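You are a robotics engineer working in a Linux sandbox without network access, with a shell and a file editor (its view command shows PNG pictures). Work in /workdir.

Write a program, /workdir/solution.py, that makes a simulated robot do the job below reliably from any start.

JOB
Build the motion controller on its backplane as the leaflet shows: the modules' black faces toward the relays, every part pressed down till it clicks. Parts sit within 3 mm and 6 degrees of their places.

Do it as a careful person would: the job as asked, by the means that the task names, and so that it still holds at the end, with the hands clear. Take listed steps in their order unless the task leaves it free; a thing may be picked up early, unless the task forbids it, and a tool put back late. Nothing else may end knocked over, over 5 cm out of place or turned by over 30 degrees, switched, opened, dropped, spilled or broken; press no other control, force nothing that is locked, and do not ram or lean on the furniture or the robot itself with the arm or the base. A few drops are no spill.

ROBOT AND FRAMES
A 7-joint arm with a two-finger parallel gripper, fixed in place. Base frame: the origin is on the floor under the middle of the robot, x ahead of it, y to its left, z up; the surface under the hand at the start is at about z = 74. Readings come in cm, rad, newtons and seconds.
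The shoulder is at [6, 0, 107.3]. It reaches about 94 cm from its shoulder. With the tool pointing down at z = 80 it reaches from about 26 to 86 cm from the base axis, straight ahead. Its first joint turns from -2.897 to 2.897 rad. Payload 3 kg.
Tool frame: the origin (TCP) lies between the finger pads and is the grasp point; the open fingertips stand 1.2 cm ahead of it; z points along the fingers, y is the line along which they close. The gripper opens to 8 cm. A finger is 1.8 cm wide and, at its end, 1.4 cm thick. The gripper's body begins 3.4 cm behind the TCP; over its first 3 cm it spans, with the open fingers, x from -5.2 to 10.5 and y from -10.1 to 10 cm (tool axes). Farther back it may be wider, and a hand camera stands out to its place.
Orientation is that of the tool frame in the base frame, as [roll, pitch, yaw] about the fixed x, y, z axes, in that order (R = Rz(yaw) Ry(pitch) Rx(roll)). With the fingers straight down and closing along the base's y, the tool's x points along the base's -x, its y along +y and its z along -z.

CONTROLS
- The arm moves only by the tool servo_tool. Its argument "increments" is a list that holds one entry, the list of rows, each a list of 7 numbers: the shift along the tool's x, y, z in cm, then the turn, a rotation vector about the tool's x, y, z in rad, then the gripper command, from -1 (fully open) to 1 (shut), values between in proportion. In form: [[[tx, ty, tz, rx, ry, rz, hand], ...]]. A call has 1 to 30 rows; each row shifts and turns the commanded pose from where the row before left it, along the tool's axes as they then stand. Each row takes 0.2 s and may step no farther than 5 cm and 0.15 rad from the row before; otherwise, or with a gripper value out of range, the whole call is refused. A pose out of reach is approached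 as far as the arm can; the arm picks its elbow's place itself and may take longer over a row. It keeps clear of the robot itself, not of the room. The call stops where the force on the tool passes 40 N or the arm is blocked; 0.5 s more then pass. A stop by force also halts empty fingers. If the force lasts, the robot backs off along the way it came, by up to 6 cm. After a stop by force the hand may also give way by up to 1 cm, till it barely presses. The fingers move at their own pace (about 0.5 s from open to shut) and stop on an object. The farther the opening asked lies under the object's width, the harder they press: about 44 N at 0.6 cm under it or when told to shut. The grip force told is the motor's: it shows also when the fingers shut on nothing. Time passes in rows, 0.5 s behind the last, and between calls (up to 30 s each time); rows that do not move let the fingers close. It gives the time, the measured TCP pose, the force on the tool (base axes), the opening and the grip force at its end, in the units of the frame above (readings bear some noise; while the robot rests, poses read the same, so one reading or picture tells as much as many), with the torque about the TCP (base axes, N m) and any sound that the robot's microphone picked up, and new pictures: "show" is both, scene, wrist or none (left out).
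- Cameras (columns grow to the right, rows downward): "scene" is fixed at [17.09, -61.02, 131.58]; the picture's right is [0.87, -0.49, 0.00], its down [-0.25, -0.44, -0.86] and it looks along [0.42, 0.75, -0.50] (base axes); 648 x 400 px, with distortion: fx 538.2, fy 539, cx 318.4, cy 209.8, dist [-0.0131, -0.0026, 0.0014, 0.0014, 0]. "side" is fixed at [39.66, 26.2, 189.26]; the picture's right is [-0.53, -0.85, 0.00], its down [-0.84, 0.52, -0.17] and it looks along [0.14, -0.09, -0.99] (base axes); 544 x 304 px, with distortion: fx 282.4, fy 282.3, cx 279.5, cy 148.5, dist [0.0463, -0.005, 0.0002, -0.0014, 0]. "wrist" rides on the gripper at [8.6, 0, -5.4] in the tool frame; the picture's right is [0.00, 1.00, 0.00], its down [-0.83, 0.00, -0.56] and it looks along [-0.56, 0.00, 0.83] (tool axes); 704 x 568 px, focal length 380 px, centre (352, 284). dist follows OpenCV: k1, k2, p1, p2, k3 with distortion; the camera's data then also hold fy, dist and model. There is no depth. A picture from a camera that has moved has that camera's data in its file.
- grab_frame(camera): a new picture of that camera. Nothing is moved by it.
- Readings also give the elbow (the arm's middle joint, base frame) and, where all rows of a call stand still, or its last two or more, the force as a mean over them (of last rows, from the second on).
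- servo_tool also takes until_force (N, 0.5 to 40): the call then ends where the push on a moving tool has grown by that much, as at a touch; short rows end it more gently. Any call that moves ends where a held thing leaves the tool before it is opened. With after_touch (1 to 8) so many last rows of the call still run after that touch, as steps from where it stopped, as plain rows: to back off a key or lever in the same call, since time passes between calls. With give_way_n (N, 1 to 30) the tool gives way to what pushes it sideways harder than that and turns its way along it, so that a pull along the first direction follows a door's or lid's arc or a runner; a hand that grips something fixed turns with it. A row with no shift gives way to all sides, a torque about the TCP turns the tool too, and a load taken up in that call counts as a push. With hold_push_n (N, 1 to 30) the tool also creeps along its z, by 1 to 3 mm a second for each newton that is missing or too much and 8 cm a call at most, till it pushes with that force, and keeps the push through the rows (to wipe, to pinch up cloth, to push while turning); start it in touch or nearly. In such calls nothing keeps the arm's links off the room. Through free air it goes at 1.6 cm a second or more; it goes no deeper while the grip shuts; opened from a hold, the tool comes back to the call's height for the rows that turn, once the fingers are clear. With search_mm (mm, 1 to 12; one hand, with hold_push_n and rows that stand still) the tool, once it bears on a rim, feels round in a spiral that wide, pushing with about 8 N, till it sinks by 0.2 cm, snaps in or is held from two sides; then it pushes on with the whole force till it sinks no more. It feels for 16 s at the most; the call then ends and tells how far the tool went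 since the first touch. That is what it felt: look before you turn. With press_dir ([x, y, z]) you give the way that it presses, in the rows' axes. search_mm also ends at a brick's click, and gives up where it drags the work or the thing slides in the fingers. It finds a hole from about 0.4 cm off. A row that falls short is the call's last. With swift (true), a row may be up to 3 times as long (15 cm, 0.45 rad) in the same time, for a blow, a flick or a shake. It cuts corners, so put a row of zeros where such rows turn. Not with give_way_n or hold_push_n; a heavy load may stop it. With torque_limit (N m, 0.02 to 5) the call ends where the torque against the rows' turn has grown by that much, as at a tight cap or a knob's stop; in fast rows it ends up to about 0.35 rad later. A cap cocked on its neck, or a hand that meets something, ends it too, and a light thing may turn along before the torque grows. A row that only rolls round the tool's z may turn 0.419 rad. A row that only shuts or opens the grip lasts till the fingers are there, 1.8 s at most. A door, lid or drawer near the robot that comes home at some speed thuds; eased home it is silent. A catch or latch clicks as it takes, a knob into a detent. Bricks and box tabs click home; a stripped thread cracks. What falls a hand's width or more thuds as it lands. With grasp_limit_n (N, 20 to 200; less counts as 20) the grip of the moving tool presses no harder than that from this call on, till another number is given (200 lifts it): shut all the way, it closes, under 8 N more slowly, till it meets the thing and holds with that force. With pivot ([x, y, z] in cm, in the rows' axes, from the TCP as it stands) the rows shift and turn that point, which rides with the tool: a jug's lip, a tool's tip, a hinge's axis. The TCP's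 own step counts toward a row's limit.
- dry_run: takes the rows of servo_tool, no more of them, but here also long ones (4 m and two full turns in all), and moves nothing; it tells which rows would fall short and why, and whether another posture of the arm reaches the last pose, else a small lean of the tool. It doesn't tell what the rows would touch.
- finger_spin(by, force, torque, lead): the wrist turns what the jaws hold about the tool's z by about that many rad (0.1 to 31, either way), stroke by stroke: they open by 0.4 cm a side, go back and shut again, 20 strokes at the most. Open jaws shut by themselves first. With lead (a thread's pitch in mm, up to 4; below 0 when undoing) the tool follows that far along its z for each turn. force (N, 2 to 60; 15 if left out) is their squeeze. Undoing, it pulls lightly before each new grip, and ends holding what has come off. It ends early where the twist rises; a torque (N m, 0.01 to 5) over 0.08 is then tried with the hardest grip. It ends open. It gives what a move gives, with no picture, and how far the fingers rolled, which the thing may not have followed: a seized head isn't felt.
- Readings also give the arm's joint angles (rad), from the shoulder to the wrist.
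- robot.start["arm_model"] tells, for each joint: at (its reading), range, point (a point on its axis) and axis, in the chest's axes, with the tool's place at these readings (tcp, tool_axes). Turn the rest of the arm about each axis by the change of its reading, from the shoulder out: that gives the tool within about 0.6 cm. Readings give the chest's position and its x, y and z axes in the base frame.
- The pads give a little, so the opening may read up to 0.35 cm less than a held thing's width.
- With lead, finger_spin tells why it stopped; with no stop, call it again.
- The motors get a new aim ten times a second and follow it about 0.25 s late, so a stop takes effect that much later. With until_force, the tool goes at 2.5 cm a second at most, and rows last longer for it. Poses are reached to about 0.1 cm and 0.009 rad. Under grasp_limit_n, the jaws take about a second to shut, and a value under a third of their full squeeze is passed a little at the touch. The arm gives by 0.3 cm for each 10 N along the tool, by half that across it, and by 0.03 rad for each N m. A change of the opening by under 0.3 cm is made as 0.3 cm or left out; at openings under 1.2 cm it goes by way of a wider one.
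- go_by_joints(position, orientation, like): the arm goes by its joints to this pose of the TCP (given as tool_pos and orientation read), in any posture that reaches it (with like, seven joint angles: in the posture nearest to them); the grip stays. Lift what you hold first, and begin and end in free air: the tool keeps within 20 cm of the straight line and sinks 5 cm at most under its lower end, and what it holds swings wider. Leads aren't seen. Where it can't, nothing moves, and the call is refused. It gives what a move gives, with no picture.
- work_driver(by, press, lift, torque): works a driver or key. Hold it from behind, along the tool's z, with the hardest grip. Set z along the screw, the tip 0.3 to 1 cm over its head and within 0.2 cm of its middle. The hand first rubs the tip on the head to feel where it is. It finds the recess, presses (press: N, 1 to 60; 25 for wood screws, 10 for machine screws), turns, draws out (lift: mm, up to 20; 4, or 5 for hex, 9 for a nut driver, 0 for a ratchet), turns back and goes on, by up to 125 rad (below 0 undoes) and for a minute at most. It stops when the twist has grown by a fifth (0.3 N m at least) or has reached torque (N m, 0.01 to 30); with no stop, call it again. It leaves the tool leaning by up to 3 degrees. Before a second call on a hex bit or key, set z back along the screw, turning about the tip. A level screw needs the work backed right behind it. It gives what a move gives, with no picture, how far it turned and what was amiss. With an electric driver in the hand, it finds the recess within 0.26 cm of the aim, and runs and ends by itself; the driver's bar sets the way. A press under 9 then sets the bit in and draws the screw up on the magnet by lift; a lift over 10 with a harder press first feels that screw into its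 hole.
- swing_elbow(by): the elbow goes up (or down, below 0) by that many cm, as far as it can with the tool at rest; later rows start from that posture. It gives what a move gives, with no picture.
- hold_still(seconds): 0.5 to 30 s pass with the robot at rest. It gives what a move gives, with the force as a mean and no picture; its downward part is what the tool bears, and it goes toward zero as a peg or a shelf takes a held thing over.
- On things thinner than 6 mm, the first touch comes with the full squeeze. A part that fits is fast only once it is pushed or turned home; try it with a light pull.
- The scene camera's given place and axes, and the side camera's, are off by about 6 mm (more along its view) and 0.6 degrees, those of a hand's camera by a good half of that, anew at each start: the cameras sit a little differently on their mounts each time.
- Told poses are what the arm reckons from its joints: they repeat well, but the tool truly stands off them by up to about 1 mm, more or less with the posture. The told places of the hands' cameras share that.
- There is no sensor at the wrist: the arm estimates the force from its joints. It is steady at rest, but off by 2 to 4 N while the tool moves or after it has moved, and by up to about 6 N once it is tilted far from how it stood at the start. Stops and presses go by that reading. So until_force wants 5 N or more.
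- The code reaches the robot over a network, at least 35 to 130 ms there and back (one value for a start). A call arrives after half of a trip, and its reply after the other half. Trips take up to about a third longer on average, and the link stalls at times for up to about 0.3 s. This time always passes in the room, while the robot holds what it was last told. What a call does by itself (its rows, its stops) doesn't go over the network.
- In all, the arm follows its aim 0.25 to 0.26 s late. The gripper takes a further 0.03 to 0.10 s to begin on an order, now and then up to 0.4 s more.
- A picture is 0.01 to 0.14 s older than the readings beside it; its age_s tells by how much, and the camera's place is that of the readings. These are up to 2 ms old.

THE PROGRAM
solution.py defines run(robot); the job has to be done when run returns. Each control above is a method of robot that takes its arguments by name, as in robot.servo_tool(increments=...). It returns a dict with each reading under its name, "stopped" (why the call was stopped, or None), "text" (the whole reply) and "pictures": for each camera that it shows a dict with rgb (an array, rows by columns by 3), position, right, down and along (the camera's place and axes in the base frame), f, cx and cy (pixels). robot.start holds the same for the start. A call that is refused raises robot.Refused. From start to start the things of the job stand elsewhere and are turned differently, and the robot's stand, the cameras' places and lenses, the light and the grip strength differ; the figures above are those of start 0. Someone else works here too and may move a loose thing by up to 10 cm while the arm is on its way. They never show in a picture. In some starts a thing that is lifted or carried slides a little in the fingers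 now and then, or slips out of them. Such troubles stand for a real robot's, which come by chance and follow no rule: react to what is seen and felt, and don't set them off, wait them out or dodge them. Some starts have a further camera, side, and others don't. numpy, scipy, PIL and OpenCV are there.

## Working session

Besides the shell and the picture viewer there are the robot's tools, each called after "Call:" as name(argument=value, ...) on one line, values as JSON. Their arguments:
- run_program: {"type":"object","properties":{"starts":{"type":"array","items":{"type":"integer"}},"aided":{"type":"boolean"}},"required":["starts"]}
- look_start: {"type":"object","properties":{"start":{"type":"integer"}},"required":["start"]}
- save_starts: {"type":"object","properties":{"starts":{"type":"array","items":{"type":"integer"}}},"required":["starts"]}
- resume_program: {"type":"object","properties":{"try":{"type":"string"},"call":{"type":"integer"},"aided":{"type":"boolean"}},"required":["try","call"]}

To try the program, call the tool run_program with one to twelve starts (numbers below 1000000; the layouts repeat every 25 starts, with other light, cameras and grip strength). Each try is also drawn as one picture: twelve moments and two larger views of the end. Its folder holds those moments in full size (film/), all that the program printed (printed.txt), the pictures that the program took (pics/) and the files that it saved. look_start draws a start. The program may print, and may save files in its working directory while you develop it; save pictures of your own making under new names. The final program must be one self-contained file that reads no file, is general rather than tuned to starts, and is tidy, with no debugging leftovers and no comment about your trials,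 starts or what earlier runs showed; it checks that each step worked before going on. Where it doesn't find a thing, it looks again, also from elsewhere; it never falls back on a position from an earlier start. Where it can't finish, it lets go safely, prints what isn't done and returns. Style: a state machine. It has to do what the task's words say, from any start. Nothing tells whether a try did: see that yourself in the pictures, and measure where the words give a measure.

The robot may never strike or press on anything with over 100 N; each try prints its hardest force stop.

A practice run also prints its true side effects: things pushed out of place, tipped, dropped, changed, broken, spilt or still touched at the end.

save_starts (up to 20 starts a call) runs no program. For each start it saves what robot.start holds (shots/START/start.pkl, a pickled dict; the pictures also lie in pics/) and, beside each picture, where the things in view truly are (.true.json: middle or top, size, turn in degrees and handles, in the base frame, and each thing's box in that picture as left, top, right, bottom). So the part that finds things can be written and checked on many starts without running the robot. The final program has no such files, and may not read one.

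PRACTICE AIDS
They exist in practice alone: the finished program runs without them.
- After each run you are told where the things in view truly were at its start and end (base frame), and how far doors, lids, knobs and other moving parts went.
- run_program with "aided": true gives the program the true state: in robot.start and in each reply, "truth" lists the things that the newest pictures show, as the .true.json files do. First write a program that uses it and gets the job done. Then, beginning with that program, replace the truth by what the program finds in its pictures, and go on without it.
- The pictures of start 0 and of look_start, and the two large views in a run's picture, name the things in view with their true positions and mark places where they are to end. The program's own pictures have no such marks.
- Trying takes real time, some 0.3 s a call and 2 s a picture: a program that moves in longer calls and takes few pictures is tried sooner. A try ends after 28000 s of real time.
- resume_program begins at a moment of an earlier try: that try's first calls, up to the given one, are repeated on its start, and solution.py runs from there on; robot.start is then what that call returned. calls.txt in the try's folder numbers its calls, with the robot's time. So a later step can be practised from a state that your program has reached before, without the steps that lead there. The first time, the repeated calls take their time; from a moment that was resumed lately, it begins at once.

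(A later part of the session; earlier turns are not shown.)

```bash
cd /workdir && cat src/e_machine.py
```

```text
# ---------------------------------------------------------------------------- the state machine

TABLE_HEIGHT = 74.0
PARTS_PER_PICTURE = 3
# Views of the backplane from all sides: the point looked at, the heading on the plate, the tilt, the distance.
STATIONS = [((0, 0, 3), 90, 0, 28), ((-3, 1, 4), 15, -5, 27), ((0, 2, 4), -90, 22, 26), ((3, 1, 4), 165, -5, 27)]
TABLE_PLACES = [(0, 14), (-22, 16), (-45, 18), (-42, -8), (-20, -20), (-18, 0), (18, 0), (20, -20), (42, -8),
                (45, 18), (22, 16)]


class State(enum.Enum):
    FIND_PLATE = enum.auto()
    SURVEY = enum.auto()
    INSPECT = enum.auto()
    CHOOSE = enum.auto()
    EXAMINE = enum.auto()
    APPROACH = enum.auto()
    GRASP = enum.auto()
    SET_DOWN = enum.auto()
    ALIGN = enum.auto()
    PRESS = enum.auto()
    VERIFY = enum.auto()
    RECOVER = enum.auto()
    SEARCH_NEAR = enum.auto()
    SEARCH_PLATE = enum.auto()
    SEARCH_TABLE = enum.auto()
    GIVE_UP = enum.auto()
    DONE = enum.auto()


class Builder:
    """Each state is the method of its name; it does one step and returns the next state."""

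    MOST_MOVES, MOST_SEARCHES = 40, 3

    def __init__(self, robot):
        self.robot, self.arm = robot, Arm(robot)
        self.bench, self.kinematics = Bench(TABLE_HEIGHT), Kinematics(robot.start)
        self.planner = Planner(self.arm, self.kinematics, self.bench)
        self.mount = inverse(self.arm.pose) @ told_camera(robot.start["pictures"]["wrist"])
        self.tint = None
        self.views, self.references = [], []
        self.move, self.felt_again = None, False
        self.moves = self.searches = 0
        self.trouble = ""

    def run(self):
        state = State.FIND_PLATE
        while state is not State.DONE:
            state = self.step(state)

    def step(self, state):
        """Runs one state.  A refused call or any other fault ends the job in an orderly way."""
        try:
            return getattr(self, state.name.lower())()
        except Exception as fault:
            return State.DONE if state is State.GIVE_UP else self.fail(f"{state.name} broke off with {fault!r}")

    def fail(self, trouble):
        self.trouble = trouble
        return State.GIVE_UP

    # ------------------------------------------------------------------ moving

    def holding(self):
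        return abs(self.arm.width - self.move.width) < 0.35

    def carry(self, goal):
        """Takes the held part round everything to the goal, or to as little above it as is clear."""
        if abs(self.arm.joints[4]) > 2.2:
            self.unwind()
        way = self.planner.route(goal, 0.0, self.move.part.shape.hull.at(inverse(self.move.hold.tool)))
        return way is not None and self.arm.follow(way, 3.2) and self.holding()

    def travel(self, goal, opening=FULLY_OPEN):
        """Takes the empty hand round everything to the goal, feeling its way down for the last part."""
        arm = self.arm
        if abs(arm.joints[2]) > 1.5 or abs(arm.joints[4]) > 2.2:
            self.unwind()
        way = self.planner.route(goal, opening, Boxes())
        if way is None or (apart(arm.pose, way[0])[0] > 0.3 and not arm.follow(way[:1], 3.2)):
            return False
        arm.want_opening(opening)
        arrived = arm.follow(way, 3.2)
        if self.kinematics.elbow_drift(arm.joints, arm.pose) > 8:
            arm.change_posture(self.robot.swing_elbow, by=40)
        return arrived and (apart(arm.pose, goal)[0] < 0.5 or arm.creep(goal, 9))

    def unwind(self):
        """Turns a flipped wrist or shoulder back, higher than the leaflet stands."""
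        start, height = self.robot.start, self.bench.floor + 35
        self.rise(max(height - self.arm.pose[2, 3], 0.0))
        self.arm.change_posture(self.robot.go_by_joints, position=[*start["tool_pos"][:2], float(height)],
                                orientation=start["orientation"], like=start["joint angles"])

    def rise(self, by):
        return self.arm.follow([raised(self.arm.pose, by)], 1.5)

    def let_go(self, where, play):
        part, self.bench.held = self.bench.held, None
        part.put_at(where)
        part.missed = []
        self.arm.open_to(min(self.move.width + play, FULLY_OPEN))

    # ------------------------------------------------------------------ looking

    def view_of(self, picture):
        tool = self.arm.pose
        return View(picture, tool @ self.mount, self.tint, tool, finger_boxes(self.arm.width).grown(0.25).at(tool))

    def picture(self):
        return self.view_of(self.robot.grab_frame(camera="wrist")["pictures"]["wrist"])

    def bearing(self, point):
        way = point - self.kinematics.shoulder
        return math.atan2(way[1], way[0])

    def look_at(self, target, turn, tilt, distance):
        """A list of one view of the target, from about the wished side; empty if none can be had."""
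        for tool in self.planner.viewpoints(target, self.mount, self.bearing(target) + turn, tilt, distance)[:3]:
            if self.travel(tool):
                return [self.picture()]
        return []

    def scan(self, target, turn, tilt, distance):
        """Looks at a place and brings the parts on the table up to date."""
        views = self.look_at(target, turn, tilt, distance)
        for view in views:
            self.bench.observe(view)
        return views

    def scan_plate(self):
        """Views of the backplane from all sides."""
        views, plate = [], self.bench.plate
        for point, heading, tilt, distance in STATIONS:
            target = moved(plate, point)
            turn = math.atan2(plate[1, 0], plate[0, 0]) + heading * DEG - self.bearing(target)
            views += self.scan(target, turn, tilt * DEG, distance)
        return views

    def clues(self, views, part):
        scenery = self.bench.scenery(part)
        return [Clues(view, scenery, self.references) for view in views]

    def locate(self, part, place, clues):
        """Looks at a place from three sides; if the part is there, in whatever pose, it is noted as stray."""
        side = 0.7 * (self.searches + len(part.missed))
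        views = [view for turn in (-1.6, 0.4, 2.4)
                 for view in self.look_at(place, side + turn, 0.0, 14 + max(part.shape.size))]
        frame, merit, share = search_pose(clues + self.clues(views, part), part.shape, place, self.bench.solids(part))
        found = merit > 0.6 - 0.15 * self.searches and share > 0.65 - 0.07 * self.searches
        if found:
            part.put_at(frame, stray=True)
        return found

    def find_strays(self, least):
        """Looks closer wherever the views of this search show something that may be a missing part."""
        for part in self.bench.missing:
            clues = self.clues(self.views, part)
            for votes, place in likely_places(clues, part.shape, self.bench.grid(0.6), 0.6)[:2 + self.searches]:
                if votes > least and self.locate(part, place, clues):
                    break

    # ------------------------------------------------------------------ states: getting to know the bench

    def find_plate(self):
        """Finds the backplane in the first pictures, else by looking round, and the leaflet behind it."""
        bench, shoulder = self.bench, self.kinematics.shoulder
        views = [self.view_of(picture) if name == "wrist" else View(picture, told_camera(picture))
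                 for name, picture in self.robot.start["pictures"].items()]
        for bearing in np.array([0, 45, -45, 90, -90, 135, -135]) * DEG:
            guess = plate_guesses(views, bench.floor, shoulder + 15 * X, 80, 1.0)[0][1]
            for view in self.look_at(moved(guess, 4 * Y), 0.0, 0.0, 45):
                views.append(view)
                _, guess = max((plate_guesses([view], floor, guess[:3, 3], 9, 0.4)[0]
                                for floor in bench.floor + np.arange(-4, 5, 2)), key=lambda g: g[0])
                plate, share = fit_plate(view, guess)
                if share > 0.75:
                    bench.plate, self.views, self.tint = plate, [view], view.tint
                    bench.leaflet = find_leaflet(views, plate)[0]
                    return State.SURVEY
            views += self.look_at(np.array([*(shoulder + 55 * spin(Z * bearing) @ X)[:2], bench.floor]), 0.0, 0.0, 50)
        return self.fail("the backplane was not found")

    def survey(self):
        """Looks the table over, and calibrates the hand camera on the backplane."""
        bench = self.bench
        shots = [(x, y, 0, 0, 37) for x, y in ((-32, 12), (-30, -14), (0, -17), (30, -14), (32, 12))]
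        shots += [(6, 0, -90, 0, 21), (0, 0, -170, 45, 21), (0, 0, 0, -10, 21), (-6, 0, 90, 0, 21), (0, 4, 0, 50, 22)]
        for x, y, turn, tilt, distance in shots:
            self.views += self.look_at(moved(bench.plate, [x, y, 0]), turn * DEG, tilt * DEG, distance)
        for offset in 0.6 * np.array([0 * X, X, -X, Y, -Y]):
            plate, mount, share = calibrate(self.views, shifted(self.views[0].tool[:3, :3] @ offset) @ bench.plate,
                                            shifted(offset) @ self.mount)
            if share > 0.85:
                break
        else:
            return self.fail("the backplane could not be measured")
        bench.plate, self.mount = plate, mount
        for view in self.views:
            view.frame = view.tool @ self.mount
        bench.leaflet = find_leaflet(self.views, bench.plate)[0]
        while self.views:
            bench.observe(self.views.pop(0))
        return State.INSPECT

    def inspect(self):
        """Before and after each picture of the leaflet: looks the backplane over, and keeps the views."""
        bench, views = self.bench, self.scan_plate()
        if bench.built == len(bench.steps):
            amiss = [part.shape.name for part in bench.parts if bench.doubts(part, views)]
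            print("Not seen in its seat: " + ", ".join(amiss) if amiss else "All parts are in their seats.")
            return State.DONE
        self.references = [] if bench.missing else [Clues(view, bench.scenery()) for view in views]
        return State.CHOOSE

    # ------------------------------------------------------------------ states: moving a part

    def choose(self):
        """Plans the next grip."""
        bench = self.bench
        if bench.missing:
            return State.SEARCH_NEAR
        shape = bench.steps[bench.built][0]
        self.moves, self.searches = self.moves + 1, 0
        if self.moves > self.MOST_MOVES:
            return self.fail(f"the {shape.name} did not go in" if self.move else f"the {shape.name} is out of reach")
        self.move = self.planner.next_move()
        if self.move is None:
            self.moves += 3
            for part in [p for p in bench.loose if p.shape is shape or p.stray]:
                if not self.locate(part, part.middle, []):
                    part.lose()
            return State.CHOOSE
        return State.APPROACH if self.move.part.sure else State.EXAMINE

    def examine(self):
        """Finds out just how a part rests; one that keeps being missed is left as a stray."""
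        part = self.move.part
        if self.locate(part, part.middle, []) and len(part.missed) < 3:
            part.settle(self.bench.floor)
        part.sure = True
        return State.CHOOSE

    def approach(self):
        """Brings the open hand over the part, and makes sure that the plan still fits."""
        move, part = self.move, self.move.part
        if not self.travel(backed_off(move.grip_pose, HOVER), move.opening):
            part.missed.append(move.grip_pose)
            return State.RECOVER
        if part.stray:
            return State.GRASP
        before, planned = part.pose, move.grip_pose
        if part not in self.bench.observe(self.picture()):
            if part.pose is not None:
                part.lose()
            part.missed.append(planned)
            return State.CHOOSE
        distance, angle = apart(before, part.pose)
        as_planned = part.sure and distance < 1.5 and angle < 0.3
        if as_planned and self.planner.ranked(part, [move.hold], self.bench.obstacles(part)):
            return State.GRASP
        return State.CHOOSE

    def grasp(self):
        """Goes down, shuts the fingers and checks their width; a stray part may be caught by its corners."""
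        arm, move = self.arm, self.move
        goal = move.grip_pose
        arm.follow([backed_off(goal, HOVER)], 0.7)
        if arm.creep(goal, 9) or apart(arm.pose, goal)[0] < 0.3:
            arm.settle_at(goal)
            arm.shut()
            if move.part.stray and move.hold.skew.any() and move.width < arm.width < move.opening - 0.7:
                move.width = arm.width
            if self.holding():
                self.bench.held, arm.clicks = move.part, 0
                if move.hold.seat is None:
                    return State.SET_DOWN
                return State.PRESS if in_place(move.part.pose, move.target) else State.ALIGN
            arm.open_to(move.opening)
        move.part.missed.append(goal)
        return State.RECOVER

    def set_down(self):
        """Carries the part to its free spot and lets go once it touches the table."""
        arm, move = self.arm, self.move
        goal = move.target @ move.hold.put
        if not self.carry(goal):
            return State.RECOVER
        spare = lowest(hand_boxes(arm.width), goal) - self.bench.floor - 0.1
        for force in (5, 8):
            if arm.creep(raised(goal, -np.clip(spare, 0.1, 1.0)), force, 0.3) or arm.pose[2, 3] < goal[2, 3] + 0.3:
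                break
        if not self.holding():
            return State.RECOVER
        self.let_go(move.target, 2.4)
        move.part.sure = not move.hold.skew.any()
        return State.CHOOSE

    def align(self):
        """Carries the part to just above its seat."""
        goal = self.move.target @ self.move.hold.tool
        if not self.carry(goal):
            return State.RECOVER
        above = raised(goal, self.move.part.shape.plug + 0.6)
        if self.arm.creep(above, 7):
            self.arm.settle_at(above)
        return State.PRESS if self.holding() else State.RECOVER

    def press(self):
        """Feels the part into its seat and presses till it clicks; without a click it has to stand a light pull."""
        arm, goal = self.arm, self.move.target @ self.move.hold.tool
        arm.creep(raised(goal, -0.1), 7, 0.2)
        for feel in ({"search_mm": 3}, {}, {"search_mm": 5}, {}):
            if not arm.clicks and self.holding() and (feel or arm.pose[2, 3] < goal[2, 3] + 0.35):
                arm.press_down(30, **feel)
        self.ease_off()
        if not arm.clicks and not (self.holding() and self.withstands_pull()):
            return State.RECOVER
        self.let_go(self.move.target, RELEASE_PLAY)
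        return State.VERIFY

    def ease_off(self):
        """Takes the push off the arm, which gives like a spring."""
        if self.arm.push > 8:
            self.rise(ARM_GIVE * (self.arm.push - 4))

    def withstands_pull(self):
        """Pulls lightly; a part that stays is pressed down again."""
        arm, start, rest = self.arm, self.arm.pose[2, 3], min(self.arm.push, 0.0)
        for _ in range(12):
            self.rise(0.1)
            if arm.pose[2, 3] > start + 0.4 or not self.holding():
                return False
            if arm.push < rest - 6:
                break
        arm.press_down(25)
        self.ease_off()
        return True

    def verify(self):
        """Looks whether the part sits in its seat; in doubt it is taken and pressed once more."""
        bench, part = self.bench, self.move.part
        self.rise(HOVER)
        view, solids = self.picture(), bench.solids(part)
        seen = right_way_round(part.shape, part.pose, [view], solids, 0.1)
        if apart(seen, part.pose)[1] > 1:
            part.put_at(seen, stray=True)
            return State.CHOOSE
        if not self.felt_again and bench.doubts(part, [view]):
            part.stray = self.felt_again = True
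            return State.CHOOSE
        part.seated, self.felt_again, self.moves = True, False, 0
        bench.built += 1
        bench.observe(view)
        picture_done = bench.built % PARTS_PER_PICTURE == 0 or bench.built == len(bench.steps)
        return State.INSPECT if picture_done else State.CHOOSE

    def recover(self):
        """After a stop, a miss or a slip: gets clear, and finds out where the part is now."""
        bench, move, part = self.bench, self.move, self.move.part
        if bench.held and not self.holding():
            self.let_go(self.arm.pose @ inverse(move.hold.tool), 2.4)
            part.lose()
        self.arm.follow([backed_off(self.arm.pose, 3.0)], 1.5)
        if bench.held:
            part.pose = self.arm.pose @ inverse(move.hold.tool)
            self.moves += 1
            move.target = self.planner.spot(move, self.planner.step_of(part))
            if move.target is None or self.moves > self.MOST_MOVES:
                return self.fail(f"found no place for the {part.shape.name}")
            return State.SET_DOWN
        if part.stray:
            part.lose()
        elif part.pose is not None:
            part.range, part.sure = math.inf, False
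            self.scan(part.middle, 0.8 * self.moves, 10 * DEG, 22)
        return State.CHOOSE

    # ------------------------------------------------------------------ states: finding a part again

    def search_near(self):
        """Looks for the missing parts where they were last."""
        self.views = []
        for turn, part in itertools.product((0, 1.4), self.bench.missing):
            if part.pose is None and part.last_place is not None:
                place = np.array([*part.last_place[:2], self.bench.floor + 1])
                self.views += self.scan(place, turn + 0.7 * self.searches, 12 * DEG, 32)
        return State.SEARCH_PLATE if self.bench.missing else State.CHOOSE

    def search_plate(self):
        """Looks for them on the backplane and against other things."""
        self.views += self.scan_plate()
        self.find_strays(1.0)
        return State.SEARCH_TABLE if self.bench.missing else State.CHOOSE

    def search_table(self):
        """Looks for them all over the table."""
        bench = self.bench
        for x, y in TABLE_PLACES:
            if bench.missing:
                self.views += self.scan(moved(bench.plate, [x, y, 0]), 0.5 - 1.7 * self.searches, 12 * DEG,
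                                        34 - 4 * self.searches)
        self.find_strays(0.0)
        self.searches += 1
        if bench.missing and self.searches == self.MOST_SEARCHES:
            return self.fail("not found: " + ", ".join(p.shape.name for p in bench.missing))
        return State.CHOOSE

    def give_up(self):
        """Puts down what is held, draws the hand back and tells what is left."""
        bench, arm = self.bench, self.arm
        print(f"Not done, since {self.trouble}. Still to be put in:",
              ", ".join(shape.name for shape, _ in bench.steps[bench.built:]))
        if bench.held:
            places = bench.spots()
            places = places[bench.obstacles().distances(places).min(0) > 8]
            for place in sorted(places, key=lambda p: np.linalg.norm(p - arm.pose[:3, 3]))[:1]:
                self.carry(pose(arm.pose[:3, :3], place + 10 * Z))
            arm.creep(raised(arm.pose, bench.floor - arm.pose[2, 3]), 6)
            self.let_go(arm.pose @ inverse(self.move.hold.tool), 2.4)
        self.rise(8.0)
        return State.DONE


def run(robot):
    Builder(robot).run()
```

```bash
cd /workdir && cat t_marks.py && grep -n "def mark_contrast" -A45 src/c_vision.py && grep -n "right_way_round" src/*.py
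```

```text
"""margins of the marks test on logged pictures of modules / terminals"""
from rl import *
import sys,os
from multiprocessing import Pool
cv2.setNumThreads(1)
def run(d):
    L=getlog(d.split('/')[-1]); out=[]
    for i,l in enumerate(L):
        if l['state'] not in('APPROACH','VERIFY') or l['focus'] is None: continue
        b=bench(l); p=b.parts[l['focus']]
        if not p.shape.marks or p.pose is None or not p.sure: continue
        if 'start145' in d and 28<i<35: continue
        v=view(l)
        if l['state']=='VERIFY': f,ar=p.pose,b.solids(p).grown(-.1)
        else:
            ar=b.in_front(v,p,p.pose); f,sh=p.fitted(v,p.pose,ar)
            if sh<.6: continue
        m=[mark_contrast(v,p.shape,t,ar) for t in half_turns(p.shape,f)]
        out.append((d[5:],i,l['state'],p.shape.keyed,abs(p.up[2])>.5,p.shape.name,m))
    return out
if __name__=='__main__':
    with Pool(2) as P: R=sum(P.map(run,sorted(glob.glob('runs/021*')+glob.glob('runs/027*'))),[])
    for key in [('VERIFY',True,True),('APPROACH',True,True),('APPROACH',True,False),('APPROACH',False,False),('APPROACH',False,True)]:
        S=[r for r in R if r[2:5]==key]; M=np.array([r[6] for r in S])
        flip=np.maximum(M[:,0],M[:,3])-np.maximum(M[:,1],M[:,2]); face=M[:,0]-M[:,3]
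        print(key,len(S),'flip',np.percentile(flip,[0,1,5,50]),'face',np.percentile(face,[0,1,5,50]))
        for k in np.argsort(flip)[:2]: print('    ',S[k][0],S[k][1],S[k][5],M[k])
361:def mark_contrast(view, shape, frame, around):
362-    """How clearly the shape's dark marks show where this pose would put them; missing ones count against it."""
363-    total = 0.0
364-    for dark, plain, normal, least in shape.marks:
365-        way = view.eye - moved(frame, dark.mean(0))
366-        facing = way @ frame[:3, :3] @ normal / np.linalg.norm(way)
367-        points = moved(frame, np.vstack([dark, plain]))
368-        pixels = view.project(points)
369-        shown = view.inside(pixels) & ~(around + view.fingers).hide(points, view.eye)
370-        if facing > 0.15 and shown.mean() > 0.6:
371-            light = np.where(shown, np.log(np.abs(view.tones_at(pixels[None])[0]).max(1) + 0.03), np.nan)
372-            if shown[:len(dark)].any() and shown[len(dark):].any():
373-                contrast = np.nanmean(light[len(dark):]) - np.nanmean(light[:len(dark)])
374-                total += np.clip(contrast - least, -0.2, 0.2) * min(facing, 0.5) * 30 / np.linalg.norm(way)
375-    return total
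376-
377-
378-def half_turns(shape, frame):
379-    """The four poses in which a shape's hull fills the same room."""
380-    return np.array([frame @ shifted(shape.middle) @ turn @ shifted(-shape.middle) for turn in HALF_TURNS])
381-
382-
383-def match_resting(view, shape, pixel, floor, masked):
384-    """The resting pose that best explains the pixels round a blob's middle."""
385-    ray = view.rays(pixel[None])[0]
386-    boxy = len(shape.boxes) == 1
387-    results = []
388-    for up in (X, Y, Z) if boxy else (X, Y, Z, -Z):
389-        height = floor + np.abs(up) @ shape.size / 2
390-        middle = view.eye + ray * (height - view.eye[2]) / ray[2]
391-        frames = np.array([shape.resting(up, yaw, middle, floor)
392-                           for yaw in np.arange(0, 180 if boxy or up[2] else 360, 15) * DEG])
393-        window = Window(view, shape, middle, masked)
394-        frames = window.centred(frames)
395-        scores = window.compare(frames)[0]
396-        if scores.max() > 0.25:
397-            opposite = (scores.argmax() + len(frames) // 2) % len(frames)
398-            results += [climb(window, frames[i], (0.2, 0.08)) for i in {scores.argmax(), opposite}]
399-    return results
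400-
401-
402-def blobs(view, labels, masked, least):
403-    """The middles and areas of the patches that have one of the labels."""
404-    mask = (np.isin(view.labels, labels) & ~masked).astype(np.uint8)
405-    mask = cv2.morphologyEx(cv2.morphologyEx(mask, cv2.MORPH_OPEN, np.ones((3, 3))), cv2.MORPH_CLOSE, np.ones((3, 3)))
406-    _, _, stats, middles = cv2.connectedComponentsWithStats(mask)
src/c_vision.py:656:    return right_way_round(shape, frame, views, solids, 0.0), merits(frame[None], 0.08)[0], share
src/c_vision.py:659:def right_way_round(shape, frame, views, solids, trust):
src/e_machine.py:348:        seen = right_way_round(part.shape, part.pose, [view], solids, 0.1)
```

```bash
cd /workdir && sed -n 655,679p src/c_vision.py && grep -n "marks" src/*.py && grep -n "def module_shape" -A32 src/a_model.py; grep -n "def doubts" -A22 src/d_plan.py; grep -n "mark_contrast" src/*.py
```

```text
    frame, share = fit_freely(shape, frames[0], views, solids)
    return right_way_round(shape, frame, views, solids, 0.0), merits(frame[None], 0.08)[0], share


def right_way_round(shape, frame, views, solids, trust):
    """The half turn of a keyed shape's pose that its marks speak for; the given one has a head start."""
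    turns = half_turns(shape, frame)
    marks = [sum(mark_contrast(view, shape, turn, solids.grown(-0.1)) for view in views) for turn in turns]
    return turns[np.argmax(np.add(marks, [trust, 0, 0, 0])) if shape.keyed else 0]


def fit_freely(shape, frame, views, solids):
    return fit_pose(shape.edges, shape.boxes.grown(-0.02), views, frame, shifted(moved(frame, shape.middle)),
                    [0.15] * 3 + [0.1] * 3, [5, 4, 3, 2], solids.grown(-0.1))


def colour_share(views, shape, frame, solids):
    """Of the pixels in which a part's body should show, the share that has its colour; 1 if there are none."""
    middle, half = shape.body_middle, shape.body_size / 2
    inner = np.linspace(-0.8, 0.8, 5)
    points = moved(frame, middle + half * patch(inner, inner, np.linspace(0.2, 0.9, 4)))
    labels = np.concatenate([view.labels_at(view.project(points[~solids.grown(-0.05).hide(points, view.eye)]))
                             for view in views])
    labels = labels[labels != UNSEEN]
    return likeness(True)[SHEEN if shape.colour == BLACK else shape.colour][labels].mean() if len(labels) else 1.0
src/a_model.py:172:    marks:  (dark points, plain points beside them, face normal, least contrast) that tell its sides apart.
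src/a_model.py:178:    def __init__(self, name, pieces, plug, across, marks=(), inlays=(), keyed=False):
src/a_model.py:179:        self.name, self.plug, self.across, self.marks, self.keyed = name, plug, across, marks, keyed
src/a_model.py:207:    """Its marks are the vents in its sides, its black face, and the black stripe on its top."""
src/a_model.py:210:    marks = [(patch(s * width / 2, across, vents), patch(s * width / 2, across, vents - 0.2), s * X, 0.0)
src/a_model.py:212:    marks.append((patch(along, -2.7, [2.5, 5.2]), patch(along, -2.7, [1.6, 1.9]), -Y, 0.1))
src/a_model.py:213:    marks.append((patch(along, -2.18, 6.7), patch(along, 2.18, 6.7), Z, 0.15))
src/a_model.py:215:    return Shape(name + " module", [(block(width, 5.4, 0, 6.7), colour)], 1.3, 1, marks, inlays, keyed=True)
src/a_model.py:220:    marks = [(patch(s * 0.7, holes, [1.82, 1.96]), patch(s * 0.7, holes, [1.3, 1.45]), s * X, 0.0)
src/a_model.py:223:                                            (block(1.4, 3.4, 0.9, 2.7), colour)], 0.9, 1, marks)
src/c_vision.py:333:        gain = GAINS[bool(self.shape.marks)][colours, self.labels].sum(1)
src/c_vision.py:362:    """How clearly the shape's dark marks show where this pose would put them; missing ones count against it."""
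src/c_vision.py:364:    for dark, plain, normal, least in shape.marks:
src/c_vision.py:507:        gains = np.where(likeness(bool(shape.marks))[:, labels],
src/c_vision.py:660:    """The half turn of a keyed shape's pose that its marks speak for; the given one has a head start."""
src/c_vision.py:662:    marks = [sum(mark_contrast(view, shape, turn, solids.grown(-0.1)) for view in views) for turn in turns]
src/c_vision.py:663:    return turns[np.argmax(np.add(marks, [trust, 0, 0, 0])) if shape.keyed else 0]
src/d_plan.py:62:        """Takes the pose from a view: by its edges, and by its marks which way round it is."""
src/dev.py:80:      'marks %.2f %.2f' % tuple(mark_contrast(views[0], shape, t, s.grown(-.1)) for t in (seat, seat @ turned(Z, math.pi))) if shape.keyed else '')
128:    def doubts(self, part, views):
129-        """Whether the views show that a part is not where it is thought to be."""
130-        solids = self.solids(part)
131-        frame, share = fit_freely(part.shape, part.pose, views, solids)
132-        off = np.linalg.norm(moved(frame, part.shape.middle) - part.middle)
133-        return colour_share(views, part.shape, part.pose, solids) < 0.45 or (share > 0.6 and off > 0.6)
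134-
135-    def grid(self, cell):
136-        """Points over the backplane and the table round it: [x, y, z, 3]."""
137-        axes = np.arange(-36, 36, cell), np.arange(-26, 30, cell), np.arange(0.5, 13, cell)
138-        return moved(self.plate, np.stack(np.meshgrid(*axes, indexing="ij"), -1))
139-
140-    def spots(self):
141-        """Places that lie well inside the table's top."""
142-        rows = len(np.arange(*TABLE_SPAN[:2], self.CELL))
143-        top = (self.bare | (self.assembly(0).distances(moved(self.plate, self.cells)).min(0) < 3)).reshape(rows, -1)
144-        top = cv2.morphologyEx(np.pad(top, 8).astype(np.uint8), cv2.MORPH_CLOSE, np.ones((7, 7)))
145-        return moved(self.plate, self.cells[cv2.erode(top, np.ones((9, 9)))[8:-8, 8:-8].ravel() > 0])
146-
147-    def observe(self, view):
148-        """Brings the loose parts up to date with a view; returns those that it shows."""
149-        cells = moved(self.plate, self.cells)
150-        self.bare |= (view.labels_at(view.project(cells)) == TABLE) & (np.linalg.norm(cells - view.eye, axis=1) < 65)
src/c_vision.py:361:def mark_contrast(view, shape, frame, around):
src/c_vision.py:662:    marks = [sum(mark_contrast(view, shape, turn, solids.grown(-0.1)) for view in views) for turn in turns]
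src/d_plan.py:71:        self.votes += [mark_contrast(view, shape, turn, around) for turn in turns]
src/dev.py:80:      'marks %.2f %.2f' % tuple(mark_contrast(views[0], shape, t, s.grown(-.1)) for t in (seat, seat @ turned(Z, math.pi))) if shape.keyed else '')
```

```bash
cd /workdir && sed -n 100,215p src/a_model.py
```

```text
    def at(self, frame):
        return Boxes(moved(frame, self.middle), self.half, frame[:3, :3] @ self.rot)

    def grown(self, by):
        return Boxes(self.middle, self.half + by, self.rot)

    def corners(self):
        return self.middle[:, None] + (CORNERS * self.half[:, None]) @ self.rot.transpose(0, 2, 1)

    def local(self, points):
        """Points in the frame of each box: [box, point, 3]."""
        return (points[None] - self.middle[:, None]) @ self.rot

    def distances(self, points):
        """Distance of each point from each box: [box, point]."""
        outside = np.maximum(np.abs(self.local(points)) - self.half[:, None], 0)
        return np.sqrt((outside * outside).sum(2))

    def hide(self, points, eye):
        """Which points lie behind a box, as seen from the eye."""
        if not len(self):
            return np.zeros(len(points), bool)
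        start = self.local(points)
        way = self.local(eye[None]) - start + 1e-9
        a, b = (-self.half[:, None] - start) / way, (self.half[:, None] - start) / way
        enter, leave = np.minimum(a, b).max(2), np.maximum(a, b).min(2)
        return ((leave > np.maximum(enter, 0)) & (enter < 1)).any(0)


def block(x, y, z0, z1, at=(0.0, 0.0)):
    """The span of a box, x wide and y deep, that stands on z0."""
    return (at[0] - x / 2, at[0] + x / 2, at[1] - y / 2, at[1] + y / 2, z0, z1)


class Edges:
    """Points along straight edges, with the direction of the edge at each."""

    def __init__(self, lines, spacing):
        points, ways = [], []
        for a, b in np.array(lines, float):
            length = np.linalg.norm(b - a)
            count = int(np.clip(length / spacing, 2, 24))
            end = min(0.15 / length, 0.3)
            points.append(a + np.linspace(end, 1 - end, count)[:, None] * (b - a))
            ways.append(np.tile((b - a) / length, (count, 1)))
        self.points, self.ways = np.vstack(points), np.vstack(ways)


def outline(x, y, z, at=(0.0, 0.0)):
    ring = [(at[0] + i * x / 2, at[1] + j * y / 2, z) for i, j in ((-1, -1), (1, -1), (1, 1), (-1, 1))]
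    return list(zip(ring, ring[1:] + ring[:1]))


def box_lines(boxes):
    return [(c[i], c[i ^ bit]) for c in boxes.corners() for i in range(8) for bit in (1, 2, 4)
            if not i & bit]


def patch(xs, ys, zs):
    return np.stack(np.meshgrid(xs, ys, zs, indexing="ij"), -1).reshape(-1, 3).astype(float)


# ---------------------------------------------------------------------------- the kit

# What a pixel is labelled as; the last three are further looks that a surface may have.
TABLE, BLACK, GREY, WHITE, BLUE, RED, YELLOW, GREEN, ORANGE, PURPLE, UNSEEN, METAL, GLARE, SHEEN = range(14)


class Shape:
    """A kind of part, standing upright on its origin as it does on the backplane.

    pieces: (span, colour), stacked along z; the last one is the body, which is gripped.
    marks:  (dark points, plain points beside them, face normal, least contrast) that tell its sides apart.
    plug:   how deep it enters its seat.
    across: the axis along which the fingers close when they put it in.
    inlays: (span, colour) of what is set into its top.
    """

    def __init__(self, name, pieces, plug, across, marks=(), inlays=(), keyed=False):
        self.name, self.plug, self.across, self.marks, self.keyed = name, plug, across, marks, keyed
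        self.looks = [(Boxes.spanning(span), colour) for span, colour in (*pieces, *inlays)]
        self.boxes = Boxes.spanning(*[span for span, _ in pieces])
        self.colours = [colour for _, colour in pieces]
        self.colour = self.colours[-1]
        self.corners = self.boxes.corners()
        self.size = np.ptp(self.corners.reshape(-1, 3), axis=0)
        self.middle = Z * self.size[2] / 2
        self.body_middle, self.body_size = self.boxes.middle[-1], 2 * self.boxes.half[-1]
        self.hull = Boxes(self.middle, self.size / 2)
        self.edges = Edges(box_lines(self.boxes), max(self.size) / 14)

    def gripped(self, across):
        """The middle and the size of the box that the pads meet when they close along an axis."""
        if abs(across[2]) < 0.5:
            return self.body_middle, self.body_size
        foot = self.corners[self.corners[:, 0, 2] < 0.01].reshape(-1, 3)
        return self.middle, np.array([*np.ptp(foot, axis=0)[:2], self.size[2]])

    def resting(self, up, yaw, xy, floor):
        """The pose in which its axis `up` points up and its middle is over xy."""
        rot = spin(Z * yaw) @ (spin(np.cross(up, Z) * math.pi / 2) if abs(up[2]) < 0.5
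                               else np.diag([1.0, up[2], up[2]]))
        height = floor + np.abs(up) @ self.size / 2
        return pose(rot, np.array([xy[0], xy[1], height]) - rot @ self.middle)


def module(name, width, colour):
    """Its marks are the vents in its sides, its black face, and the black stripe on its top."""
    vents, across = np.array([3.4, 3.8, 4.2, 4.6]), np.linspace(-1.2, 1.2, 7)
    along = np.linspace(-0.7, 0.7, 5)
    marks = [(patch(s * width / 2, across, vents), patch(s * width / 2, across, vents - 0.2), s * X, 0.0)
             for s in (-1, 1)]
    marks.append((patch(along, -2.7, [2.5, 5.2]), patch(along, -2.7, [1.6, 1.9]), -Y, 0.1))
    marks.append((patch(along, -2.18, 6.7), patch(along, 2.18, 6.7), Z, 0.15))
    inlays = [(block(width - 0.3, 0.6, 6.6, 6.71, (0, -2.18)), GLARE), (block(1.25, 3.0, 6.6, 6.71), UNSEEN)]
    return Shape(name + " module", [(block(width, 5.4, 0, 6.7), colour)], 1.3, 1, marks, inlays, keyed=True)
```

```bash
cd /workdir && sed -n 1,200p src/d_plan.py
```

```text
# ---------------------------------------------------------------------------- what is where

class Part:
    """One part of the kit and what is known of it.

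    sure:   how it rests was seen from several sides, or the hand has put it so.
    stray:  it rests in some odd way, or close against something.
    range:  from how far it was last measured.
    votes:  how much speaks for each of its half turns.
    missed: the tool poses from which it could not be taken.
    """

    def __init__(self, shape):
        self.shape, self.seated, self.sure, self.stray = shape, False, False, False
        self.pose = self.last_place = None
        self.range, self.votes = math.inf, np.zeros(4)
        self.missed = []

    @property
    def middle(self):
        return moved(self.pose, self.shape.middle)

    @property
    def hull(self):
        return self.shape.hull.at(self.pose)

    @property
    def up(self):
        """The axis of its own that points up."""
        axis = np.abs(self.pose[2, :3]).argmax()
        return np.eye(3)[axis] * np.sign(self.pose[2, axis])

    def lose(self):
        self.last_place, self.pose, self.sure, self.stray = self.middle, None, False, False
        self.range, self.votes = math.inf, np.zeros(4)

    def put_at(self, frame, stray=False):
        self.pose, self.sure, self.stray = frame, True, stray
        self.range, self.votes = math.inf, np.array([0.25, 0, 0, 0])

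    def settle(self, floor):
        """Lays the pose flat on the table, if that is how it rests."""
        level = pose(spin(np.cross(self.pose[:3, :3] @ self.up, Z)) @ self.pose[:3, :3], self.middle)
        level[2, 3] = floor + np.abs(self.up) @ self.shape.size / 2
        if abs(level[2, 3] - self.middle[2]) < 0.2 and apart(level, self.pose)[1] < 0.12:
            self.put_at(level @ shifted(-self.shape.middle))

    def rests_like(self, sighting):
        return sighting.shape is self.shape and any(apart(turn, self.pose)[1] < 0.5
                                                    for turn in half_turns(self.shape, sighting.pose))

    def fitted(self, view, frame, around=Boxes()):
        """The pose slid over the table onto the edges in a view, and the share of them that was found."""
        middle = moved(frame, self.shape.middle)
        scale = view.focal[0] / np.linalg.norm(middle - view.eye)
        return fit_pose(self.shape.edges, self.shape.boxes.grown(-0.02), [view], frame, shifted(middle),
                        [0.3, 0.3, 0, 0, 0, 0.15], [2 + scale * cm for cm in (0.25, 0.15, 0.06, 0.02)], around)

    def refine(self, view, frame, around):
        """Takes the pose from a view: by its edges, and by its marks which way round it is."""
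        shape, middle = self.shape, moved(frame, self.shape.middle)
        self.range = float(np.linalg.norm(middle - view.eye))
        turns = half_turns(shape, self.fitted(view, frame, around)[0])
        if self.pose is not None:
            angles = [apart(turn, self.pose)[1] for turn in turns]
            self.votes = 0.6 * self.votes[np.arange(4) ^ np.argmin(angles)] * (min(angles) < 0.5)
        agreements = Window(view, shape, middle, view.cover(around)).compare(turns)[0]
        self.votes += (agreements - agreements.max()) * 30 / self.range
        self.votes += [mark_contrast(view, shape, turn, around) for turn in turns]
        best = (self.votes + [0.02, 0, 0, 0]).argmax()
        self.pose, self.votes = self.fitted(view, turns[best], around)[0], self.votes[np.arange(4) ^ best]


class Bench:
    """The table with the backplane, the leaflet and the parts."""

    CELL = 2.0

    def __init__(self, floor):
        self.plate, self.leaflet = shifted(Z * floor), None
        self.steps = leaflet_steps()
        self.parts = [Part(shape) for shape, _ in self.steps]
        self.built, self.held = 0, None
        self.cells = patch(np.arange(*TABLE_SPAN[:2], self.CELL), np.arange(*TABLE_SPAN[2:], self.CELL), 0)
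        self.bare = np.zeros(len(self.cells), bool)

    @property
    def floor(self):
        return self.plate[2, 3]

    @property
    def loose(self):
        return [p for p in self.parts if not p.seated and p is not self.held and p.pose is not None]

    @property
    def missing(self):
        return [p for p in self.parts if p.pose is None]

    def seat(self, step):
        return self.plate @ self.steps[step][1]

    def assembly(self, built=None):
        """The backplane with so many parts on it."""
        return sum((self.steps[step][0].hull.at(self.seat(step))
                    for step in range(self.built if built is None else built)), PLATE_BOXES.at(self.plate))

    def fixtures(self, built=None):
        if self.leaflet is None:
            return Boxes.spanning(block(400, 400, self.floor, self.floor + LEAFLET_HEIGHT * math.cos(LEAFLET_LEAN)))
        return self.assembly(built) + LEAFLET_BOXES.at(self.leaflet).grown(0.8)

    def obstacles(self, but=None, built=None):
        return sum((p.hull for p in self.loose if p is not but), self.fixtures(built))

    def scenery(self, but=None):
        """All that is known, in detail: boxes, each set with its look.  Grey tops count as light."""
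        looks = [(boxes.at(self.plate), look) for boxes, look in [(TABLE_SLAB, TABLE), *PLATE_LOOKS]]
        looks += [(boxes.at(part.pose), WHITE if look == GREY else look)
                  for part in self.parts if part.seated and part is not but for boxes, look in part.shape.looks]
        looks += [(part.hull.grown(0.15), UNSEEN) for part in self.loose if part is not but]
        return looks + [(LEAFLET_BOXES.at(self.leaflet).grown(0.3), UNSEEN)]

    def solids(self, but=None):
        return sum((boxes for boxes, _ in self.scenery(but)), Boxes())

    def doubts(self, part, views):
        """Whether the views show that a part is not where it is thought to be."""
        solids = self.solids(part)
        frame, share = fit_freely(part.shape, part.pose, views, solids)
        off = np.linalg.norm(moved(frame, part.shape.middle) - part.middle)
        return colour_share(views, part.shape, part.pose, solids) < 0.45 or (share > 0.6 and off > 0.6)

    def grid(self, cell):
        """Points over the backplane and the table round it: [x, y, z, 3]."""
        axes = np.arange(-36, 36, cell), np.arange(-26, 30, cell), np.arange(0.5, 13, cell)
        return moved(self.plate, np.stack(np.meshgrid(*axes, indexing="ij"), -1))

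    def spots(self):
        """Places that lie well inside the table's top."""
        rows = len(np.arange(*TABLE_SPAN[:2], self.CELL))
        top = (self.bare | (self.assembly(0).distances(moved(self.plate, self.cells)).min(0) < 3)).reshape(rows, -1)
        top = cv2.morphologyEx(np.pad(top, 8).astype(np.uint8), cv2.MORPH_CLOSE, np.ones((7, 7)))
        return moved(self.plate, self.cells[cv2.erode(top, np.ones((9, 9)))[8:-8, 8:-8].ravel() > 0])

    def observe(self, view):
        """Brings the loose parts up to date with a view; returns those that it shows."""
        cells = moved(self.plate, self.cells)
        self.bare |= (view.labels_at(view.project(cells)) == TABLE) & (np.linalg.norm(cells - view.eye, axis=1) < 65)
        fixed = self.assembly() + LEAFLET_BOXES.at(self.leaflet).grown(0.2)
        masked = view.cover(sum((p.hull for p in self.loose if p.stray), fixed).grown(0.15))
        shapes = list(dict.fromkeys(p.shape for p in self.parts if not p.seated))
        sightings, shown = find_parts(view, shapes, self.plate, masked), []
        for part in self.loose:
            distance = np.linalg.norm(part.middle - view.eye)
            if part.stray or distance > 60 or not view.inside(view.project(part.middle)):
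                continue
            frame, agreement, sight = climb(Window(view, part.shape, part.middle, masked), part.pose, (0.08,))
            here = min(sightings, key=lambda s: np.linalg.norm(s.middle - part.middle), default=None)
            if here and np.linalg.norm(here.middle - part.middle) < max(part.shape.size) / 2:
                alike = part.rests_like(here)
                open_to_change = distance < 1.15 * part.range and (alike or not part.sure)
                if here.agreement > agreement + (0.05 if open_to_change else 0.3):
                    if not alike:
                        part.lose()
                        continue
                    frame, agreement, part.range = here.pose, here.agreement, math.inf
                sightings.remove(here)
            if sight > 0.5 and agreement < 0.1:
                part.lose()
            elif sight > 0.5 and (agreement > 0.5 or (distance < 25 and part.fitted(view, frame)[1] > 0.7)):
                shown.append(part)
                if distance < 20 or (distance < 1.15 * part.range and sight > 0.8):
                    part.refine(view, frame, self.in_front(view, part, frame))
        for sighting in sorted(sightings, key=lambda s: -s.agreement):
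            part = self.owner(sighting, shown)
            if part:
                part.votes, part.sure = np.zeros(4), False
                part.refine(view, sighting.pose, self.in_front(view, part, sighting.pose))
                shown.append(part)
        return shown

    def in_front(self, view, part, frame):
        """The things that may hide some of a part."""
        around = self.obstacles(part)
        middle = moved(frame, part.shape.middle)
        nearer = around.distances(view.eye[None])[:, 0] < np.linalg.norm(middle - view.eye)
        nearer &= around.distances(middle[None])[:, 0] > 0.3
        return around[nearer]

    def owner(self, sighting, shown):
        """The part that a new sighting belongs to: a missing one, or one that has been moved."""
        missing = [p for p in self.missing if p.shape is sighting.shape]
        if missing:
            return missing[0]
        others = [p for p in self.loose if p.shape is sighting.shape and p not in shown and not p.stray
                  and sighting.agreement > 0.7 and np.linalg.norm(p.middle - sighting.middle) < 14]
        return min(others, key=lambda p: np.linalg.norm(p.middle - sighting.middle), default=None)
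```

```bash
cd /workdir && cat src/dev.py && cat rl.py && cat an.sh
```

```text
import pickle, time as _time, traceback
np.set_printoptions(precision=2, suppress=True, linewidth=200)
LOG = []
STOP_AT = globals().get('STOP_AT', 99)
INJECT, DROP = globals().get('INJECT', 0), globals().get('DROP', 0)
_step, _picture, _send = Builder.step, Builder.picture, Arm.send
CUR = {'calls': 0, 'inj': {}}
_OUT = open('dev.txt', 'w')
def P(*a): print(*a, flush=True, file=_OUT)
def step(self, state):
    CUR['state'] = state.name; CUR['b'] = self
    if self.bench.built >= STOP_AT and state is State.CHOOSE and not self.bench.missing: return State.DONE
    t = _time.process_time()
    if state is State.APPROACH:
        m = self.move; g = m.grip_pose
        P('  MOVE', m.part.shape.name, 'SEAT' if m.hold.seat is not None else 'STRAY' if m.part.stray else 'turn' if (m.hold.up != m.part.up).any() else 'shift', m.part.middle, m.part.up, 'tilt %.0f roll %.0f skew %.0f open %.1f merit %.2f' % (np.degrees(np.arcsin(g[2, 0])), np.degrees(np.arcsin(g[2, 1])), np.degrees(np.linalg.norm(m.hold.skew)), m.opening, m.hold.merit), '->', m.target[:3, 3])
    if state in (State.ALIGN, State.SET_DOWN) and (INJECT or DROP):
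        k = self.bench.built, state; rng = CUR.setdefault('rng', np.random.default_rng(int(abs(self.bench.plate[:3, 3].sum()) * 1e4)))
        if k not in CUR['inj']:
            CUR['inj'][k] = 1; m = self.move
            if rng.random() < (INJECT if state is State.ALIGN else DROP):
                goal = m.target @ m.hold.tool; h = m.part.shape.plug + rng.uniform(1, 5)
                if state is State.ALIGN: goal = shifted([*rng.normal(0, 1.3, 2), h]) @ goal @ pose(spin(rng.normal(0, .1, 3)))
                else: h += rng.uniform(2, 7); goal = raised(goal if rng.random() < .6 else pose(self.arm.pose[:3, :3], goal[:3, 3]), h) @ pose(spin(rng.normal(0, .2, 3)))
                if self.carry(goal):
                    self.arm.open_to(min(m.hold.width + 2.4, 8)); P('  INJECT', state.name, m.part.shape.name, 'h %.1f' % h)
                return State.RECOVER
    if state is State.ALIGN and self.bench.built == globals().get('QUIT_AT', -1): return self.fail('test')
    try: out = getattr(self, state.name.lower())()
    except Exception:
        P('Error', traceback.format_exc()); out = State.DONE if state is State.GIVE_UP else self.fail('fault')
    P('[%d] t=%.0f c=%d %s -> %s (%.1fs)' % (self.bench.built, self.arm.reading['time'], CUR['calls'], state.name, out.name, _time.process_time() - t))
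    if state is State.SURVEY:
        P('plate', self.bench.plate[:3, 3], 'mount', self.mount[:3, 3], 'leaflet', (inverse(self.bench.plate) @ self.bench.leaflet)[:2, 3], 'missing', [p.shape.name for p in self.bench.missing])
    return out
def picture(self):
    b = self.bench
    snap = pickle.dumps(([(p.pose, p.range, p.votes, p.seated, p.stray, p.sure) for p in b.parts], b.plate, b.leaflet, b.built, b.bare))
    v = _picture(self)
    LOG.append(dict(state=CUR['state'], tool=v.tool, width=self.arm.width, mount=self.mount, tint=v.tint, snap=snap, call=CUR['calls'], joints=self.arm.joints,
                    held=None, focus=b.parts.index(self.move.part) if self.move else None, close=CUR.get('close'),
                    target=self.move.target if self.move else None, truth=CUR.get('truth')))
    P('    pic', len(LOG) - 1, CUR['state'])
    return v
def send(self, rows, **o):
    ok = _send(self, rows, **o); r = self.reading
    if r['stopped'] or r.get('heard') or o:
        P('    c%d' % CUR['calls'], {k: v for k, v in o.items() if k != 'press_dir'}, r['tool_pos'], 'F', r['wrist_force'], 'w', r['width'], r.get('heard', ''), r.get('the tool went since the first touch', ''), (r['stopped'] or '')[:110])
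    for l in r['text'].split('\n'):
        if 'out of reach' in l: P('    SHORT', l[:170], self.joints)
    return ok
def logged(name):
    f = getattr(Builder, name)
    def g(self, goal, *a):
        ok = f(self, goal, *a)
        if not ok: P('    FLY failed', name, self.arm.pose[:3, 3], goal[:3, 3], self.arm.joints, 'w', self.arm.width)
        return ok
    setattr(Builder, name, g)
logged('carry'); logged('travel')
_unwind, _locate, _search_pose, _places, _share, _freely, _doubts, _pull = Builder.unwind, Builder.locate, search_pose, likely_places, colour_share, fit_freely, Bench.doubts, Builder.withstands_pull
def unwind(self):
    a = self.arm.joints; _unwind(self); P('    UNWIND', a, self.arm.joints)
def locate(self, *a):
    CUR['close'] = 1; out = _locate(self, *a); CUR['close'] = None; return out
def search_pose(clues, shape, place, solids):
    out = _search_pose(clues, shape, place, solids); b = CUR['b'].bench
    if out[0] is not None:
        m = moved(out[0], shape.middle); tr = [t for l in LOG[-3:] for t in l['truth'] or [] if np.allclose(t['size'], shape.size, atol=.11)]
        tr = min(tr, key=lambda t: np.linalg.norm(t['centre'] - m), default=None)
        P('    LOCATE', shape.name, CUR['state'], 'merit %.2f share %.2f' % out[1:], moved(inverse(b.plate), m), 'sky', out[0][2, :3], tr and 'err %.2f tilt %s/%.0f' % (np.linalg.norm(tr['centre'] - m), tr.get('tilt'), np.degrees(np.arccos(out[0][2, 2]))))
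    return out
def likely_places(clues, shape, grid, cell):
    out = _places(clues, shape, grid, cell)
    P('    PLACES', shape.name, [(round(float(v), 1), moved(inverse(CUR['b'].bench.plate), p).round(1).tolist()) for v, p in out[:3]]); return out
def doubts(self, part, views):
    shape, seat = part.shape, part.pose
    out = _doubts(self, part, views); s = self.solids(part)
    f, e = fit_freely(shape, seat, views, s)
    P('    SEATCHECK', 'DOUBT' if out else 'ok', shape.name, len(views), 'colour %.2f edges %.2f off %.2f' % (colour_share(views, shape, seat, s), e, np.linalg.norm(moved(f, shape.middle) - moved(seat, shape.middle))),
      'marks %.2f %.2f' % tuple(mark_contrast(views[0], shape, t, s.grown(-.1)) for t in (seat, seat @ turned(Z, math.pi))) if shape.keyed else '')
    return out
def withstands_pull(self):
    out = _pull(self); P('    PULL', out); return out
Builder.step, Builder.picture, Arm.send, Builder.unwind, Builder.locate, Bench.doubts, Builder.withstands_pull = step, picture, send, unwind, locate, doubts, withstands_pull
class Spy:
    def __init__(self, r): self.r = r; self.start = r.start; self.Refused = r.Refused
    def __getattr__(self, n):
        f = getattr(self.r, n)
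        def g(**k):
            CUR['calls'] += 1; out = f(**k)
            if n == 'grab_frame': CUR['truth'] = out.get('truth')
            return out
        return g
_run = run
def run(robot):
    import sys
    t = _time.time()
    try: _run(Spy(robot))
    except Exception: traceback.print_exc(file=sys.stdout)
    pickle.dump(LOG, open('log.pkl', 'wb'))
    b = CUR['b']
    import resource; P('RESULT built', b.bench.built, b.trouble, 'sim %.0f real %.0f MB %d' % (b.arm.reading['time'], _time.time() - t, resource.getrusage(0).ru_maxrss // 1024))
"""replay helpers for dev logs"""
from t_find import *
from vw import load
import glob
np.set_printoptions(precision=2,suppress=True,linewidth=170)
def getlog(run):
    run=glob.glob(f'/workdir/runs/{run}*')[0]
    L=pickle.load(open(run+'/log.pkl','rb')); fs=sorted(glob.glob(run+'/pics/*_wrist.png'),key=lambda f:int(f.split('/')[-1].split('_')[0]))[-len(L):]
    for l,f in zip(L,fs): l['file']=f
    return L
def view(l,mount=None):
    T=l['tool']; p=load(l['file']); v=View(p,T@(l['mount'] if mount is None else mount),l['tint'],T,finger_boxes(l['width']).grown(.25).at(T)); v.rgb=np.asarray(p['rgb']); return v
def bench(l):
    b=Bench(74); ps,b.plate,b.leaflet,b.built,b.bare=pickle.loads(l['snap'])
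    for p,(a,r,v,s,*st) in zip(b.parts,ps): p.pose,p.range,p.votes,p.seated,p.stray,p.sure=a,r,v,s,bool(st and st[0]),bool(st[1:] and st[1])
    if l['held'] is not None: b.held=b.parts[l['held']]; b.held.pose=l['tool']@inverse(l['grip'])
    return b
#!/bin/bash
# anomalies of a dev run: an.sh RUN [maxlines]
for d in runs/$1*; do [ -f $d/dev.txt ] && { cp $d/printed.txt $d/said.txt; mv $d/dev.txt $d/printed.txt; }
echo "== ${d#runs/} $(tail -1 $d/printed.txt) moves $(grep -c MOVE $d/printed.txt) $(grep -hv '^All parts' $d/said.txt 2>/dev/null | tail -3)"; grep "FLY failed\|-> RECOVER\|-> SEARCH_[PT]\|Error\|passed its limit\|blocked\|DOUBT\|PULL\|UNWIND\|SHORT\|STRAY\|APPROACH -> CHOOSE\|CHOOSE -> CHOOSE" $d/printed.txt | grep -v "FLY failed carry.* w 0\.[0-9]*$" | sed "s/  */ /g; s/; the commanded.*//; s/stopped in row//; s/(the readings.*//; s/the force on the tool//; s/ ([0-9.]*s)//; s/terminal block/term/" | cut -c1-${W:-150} | head -${2:-10}; done
```

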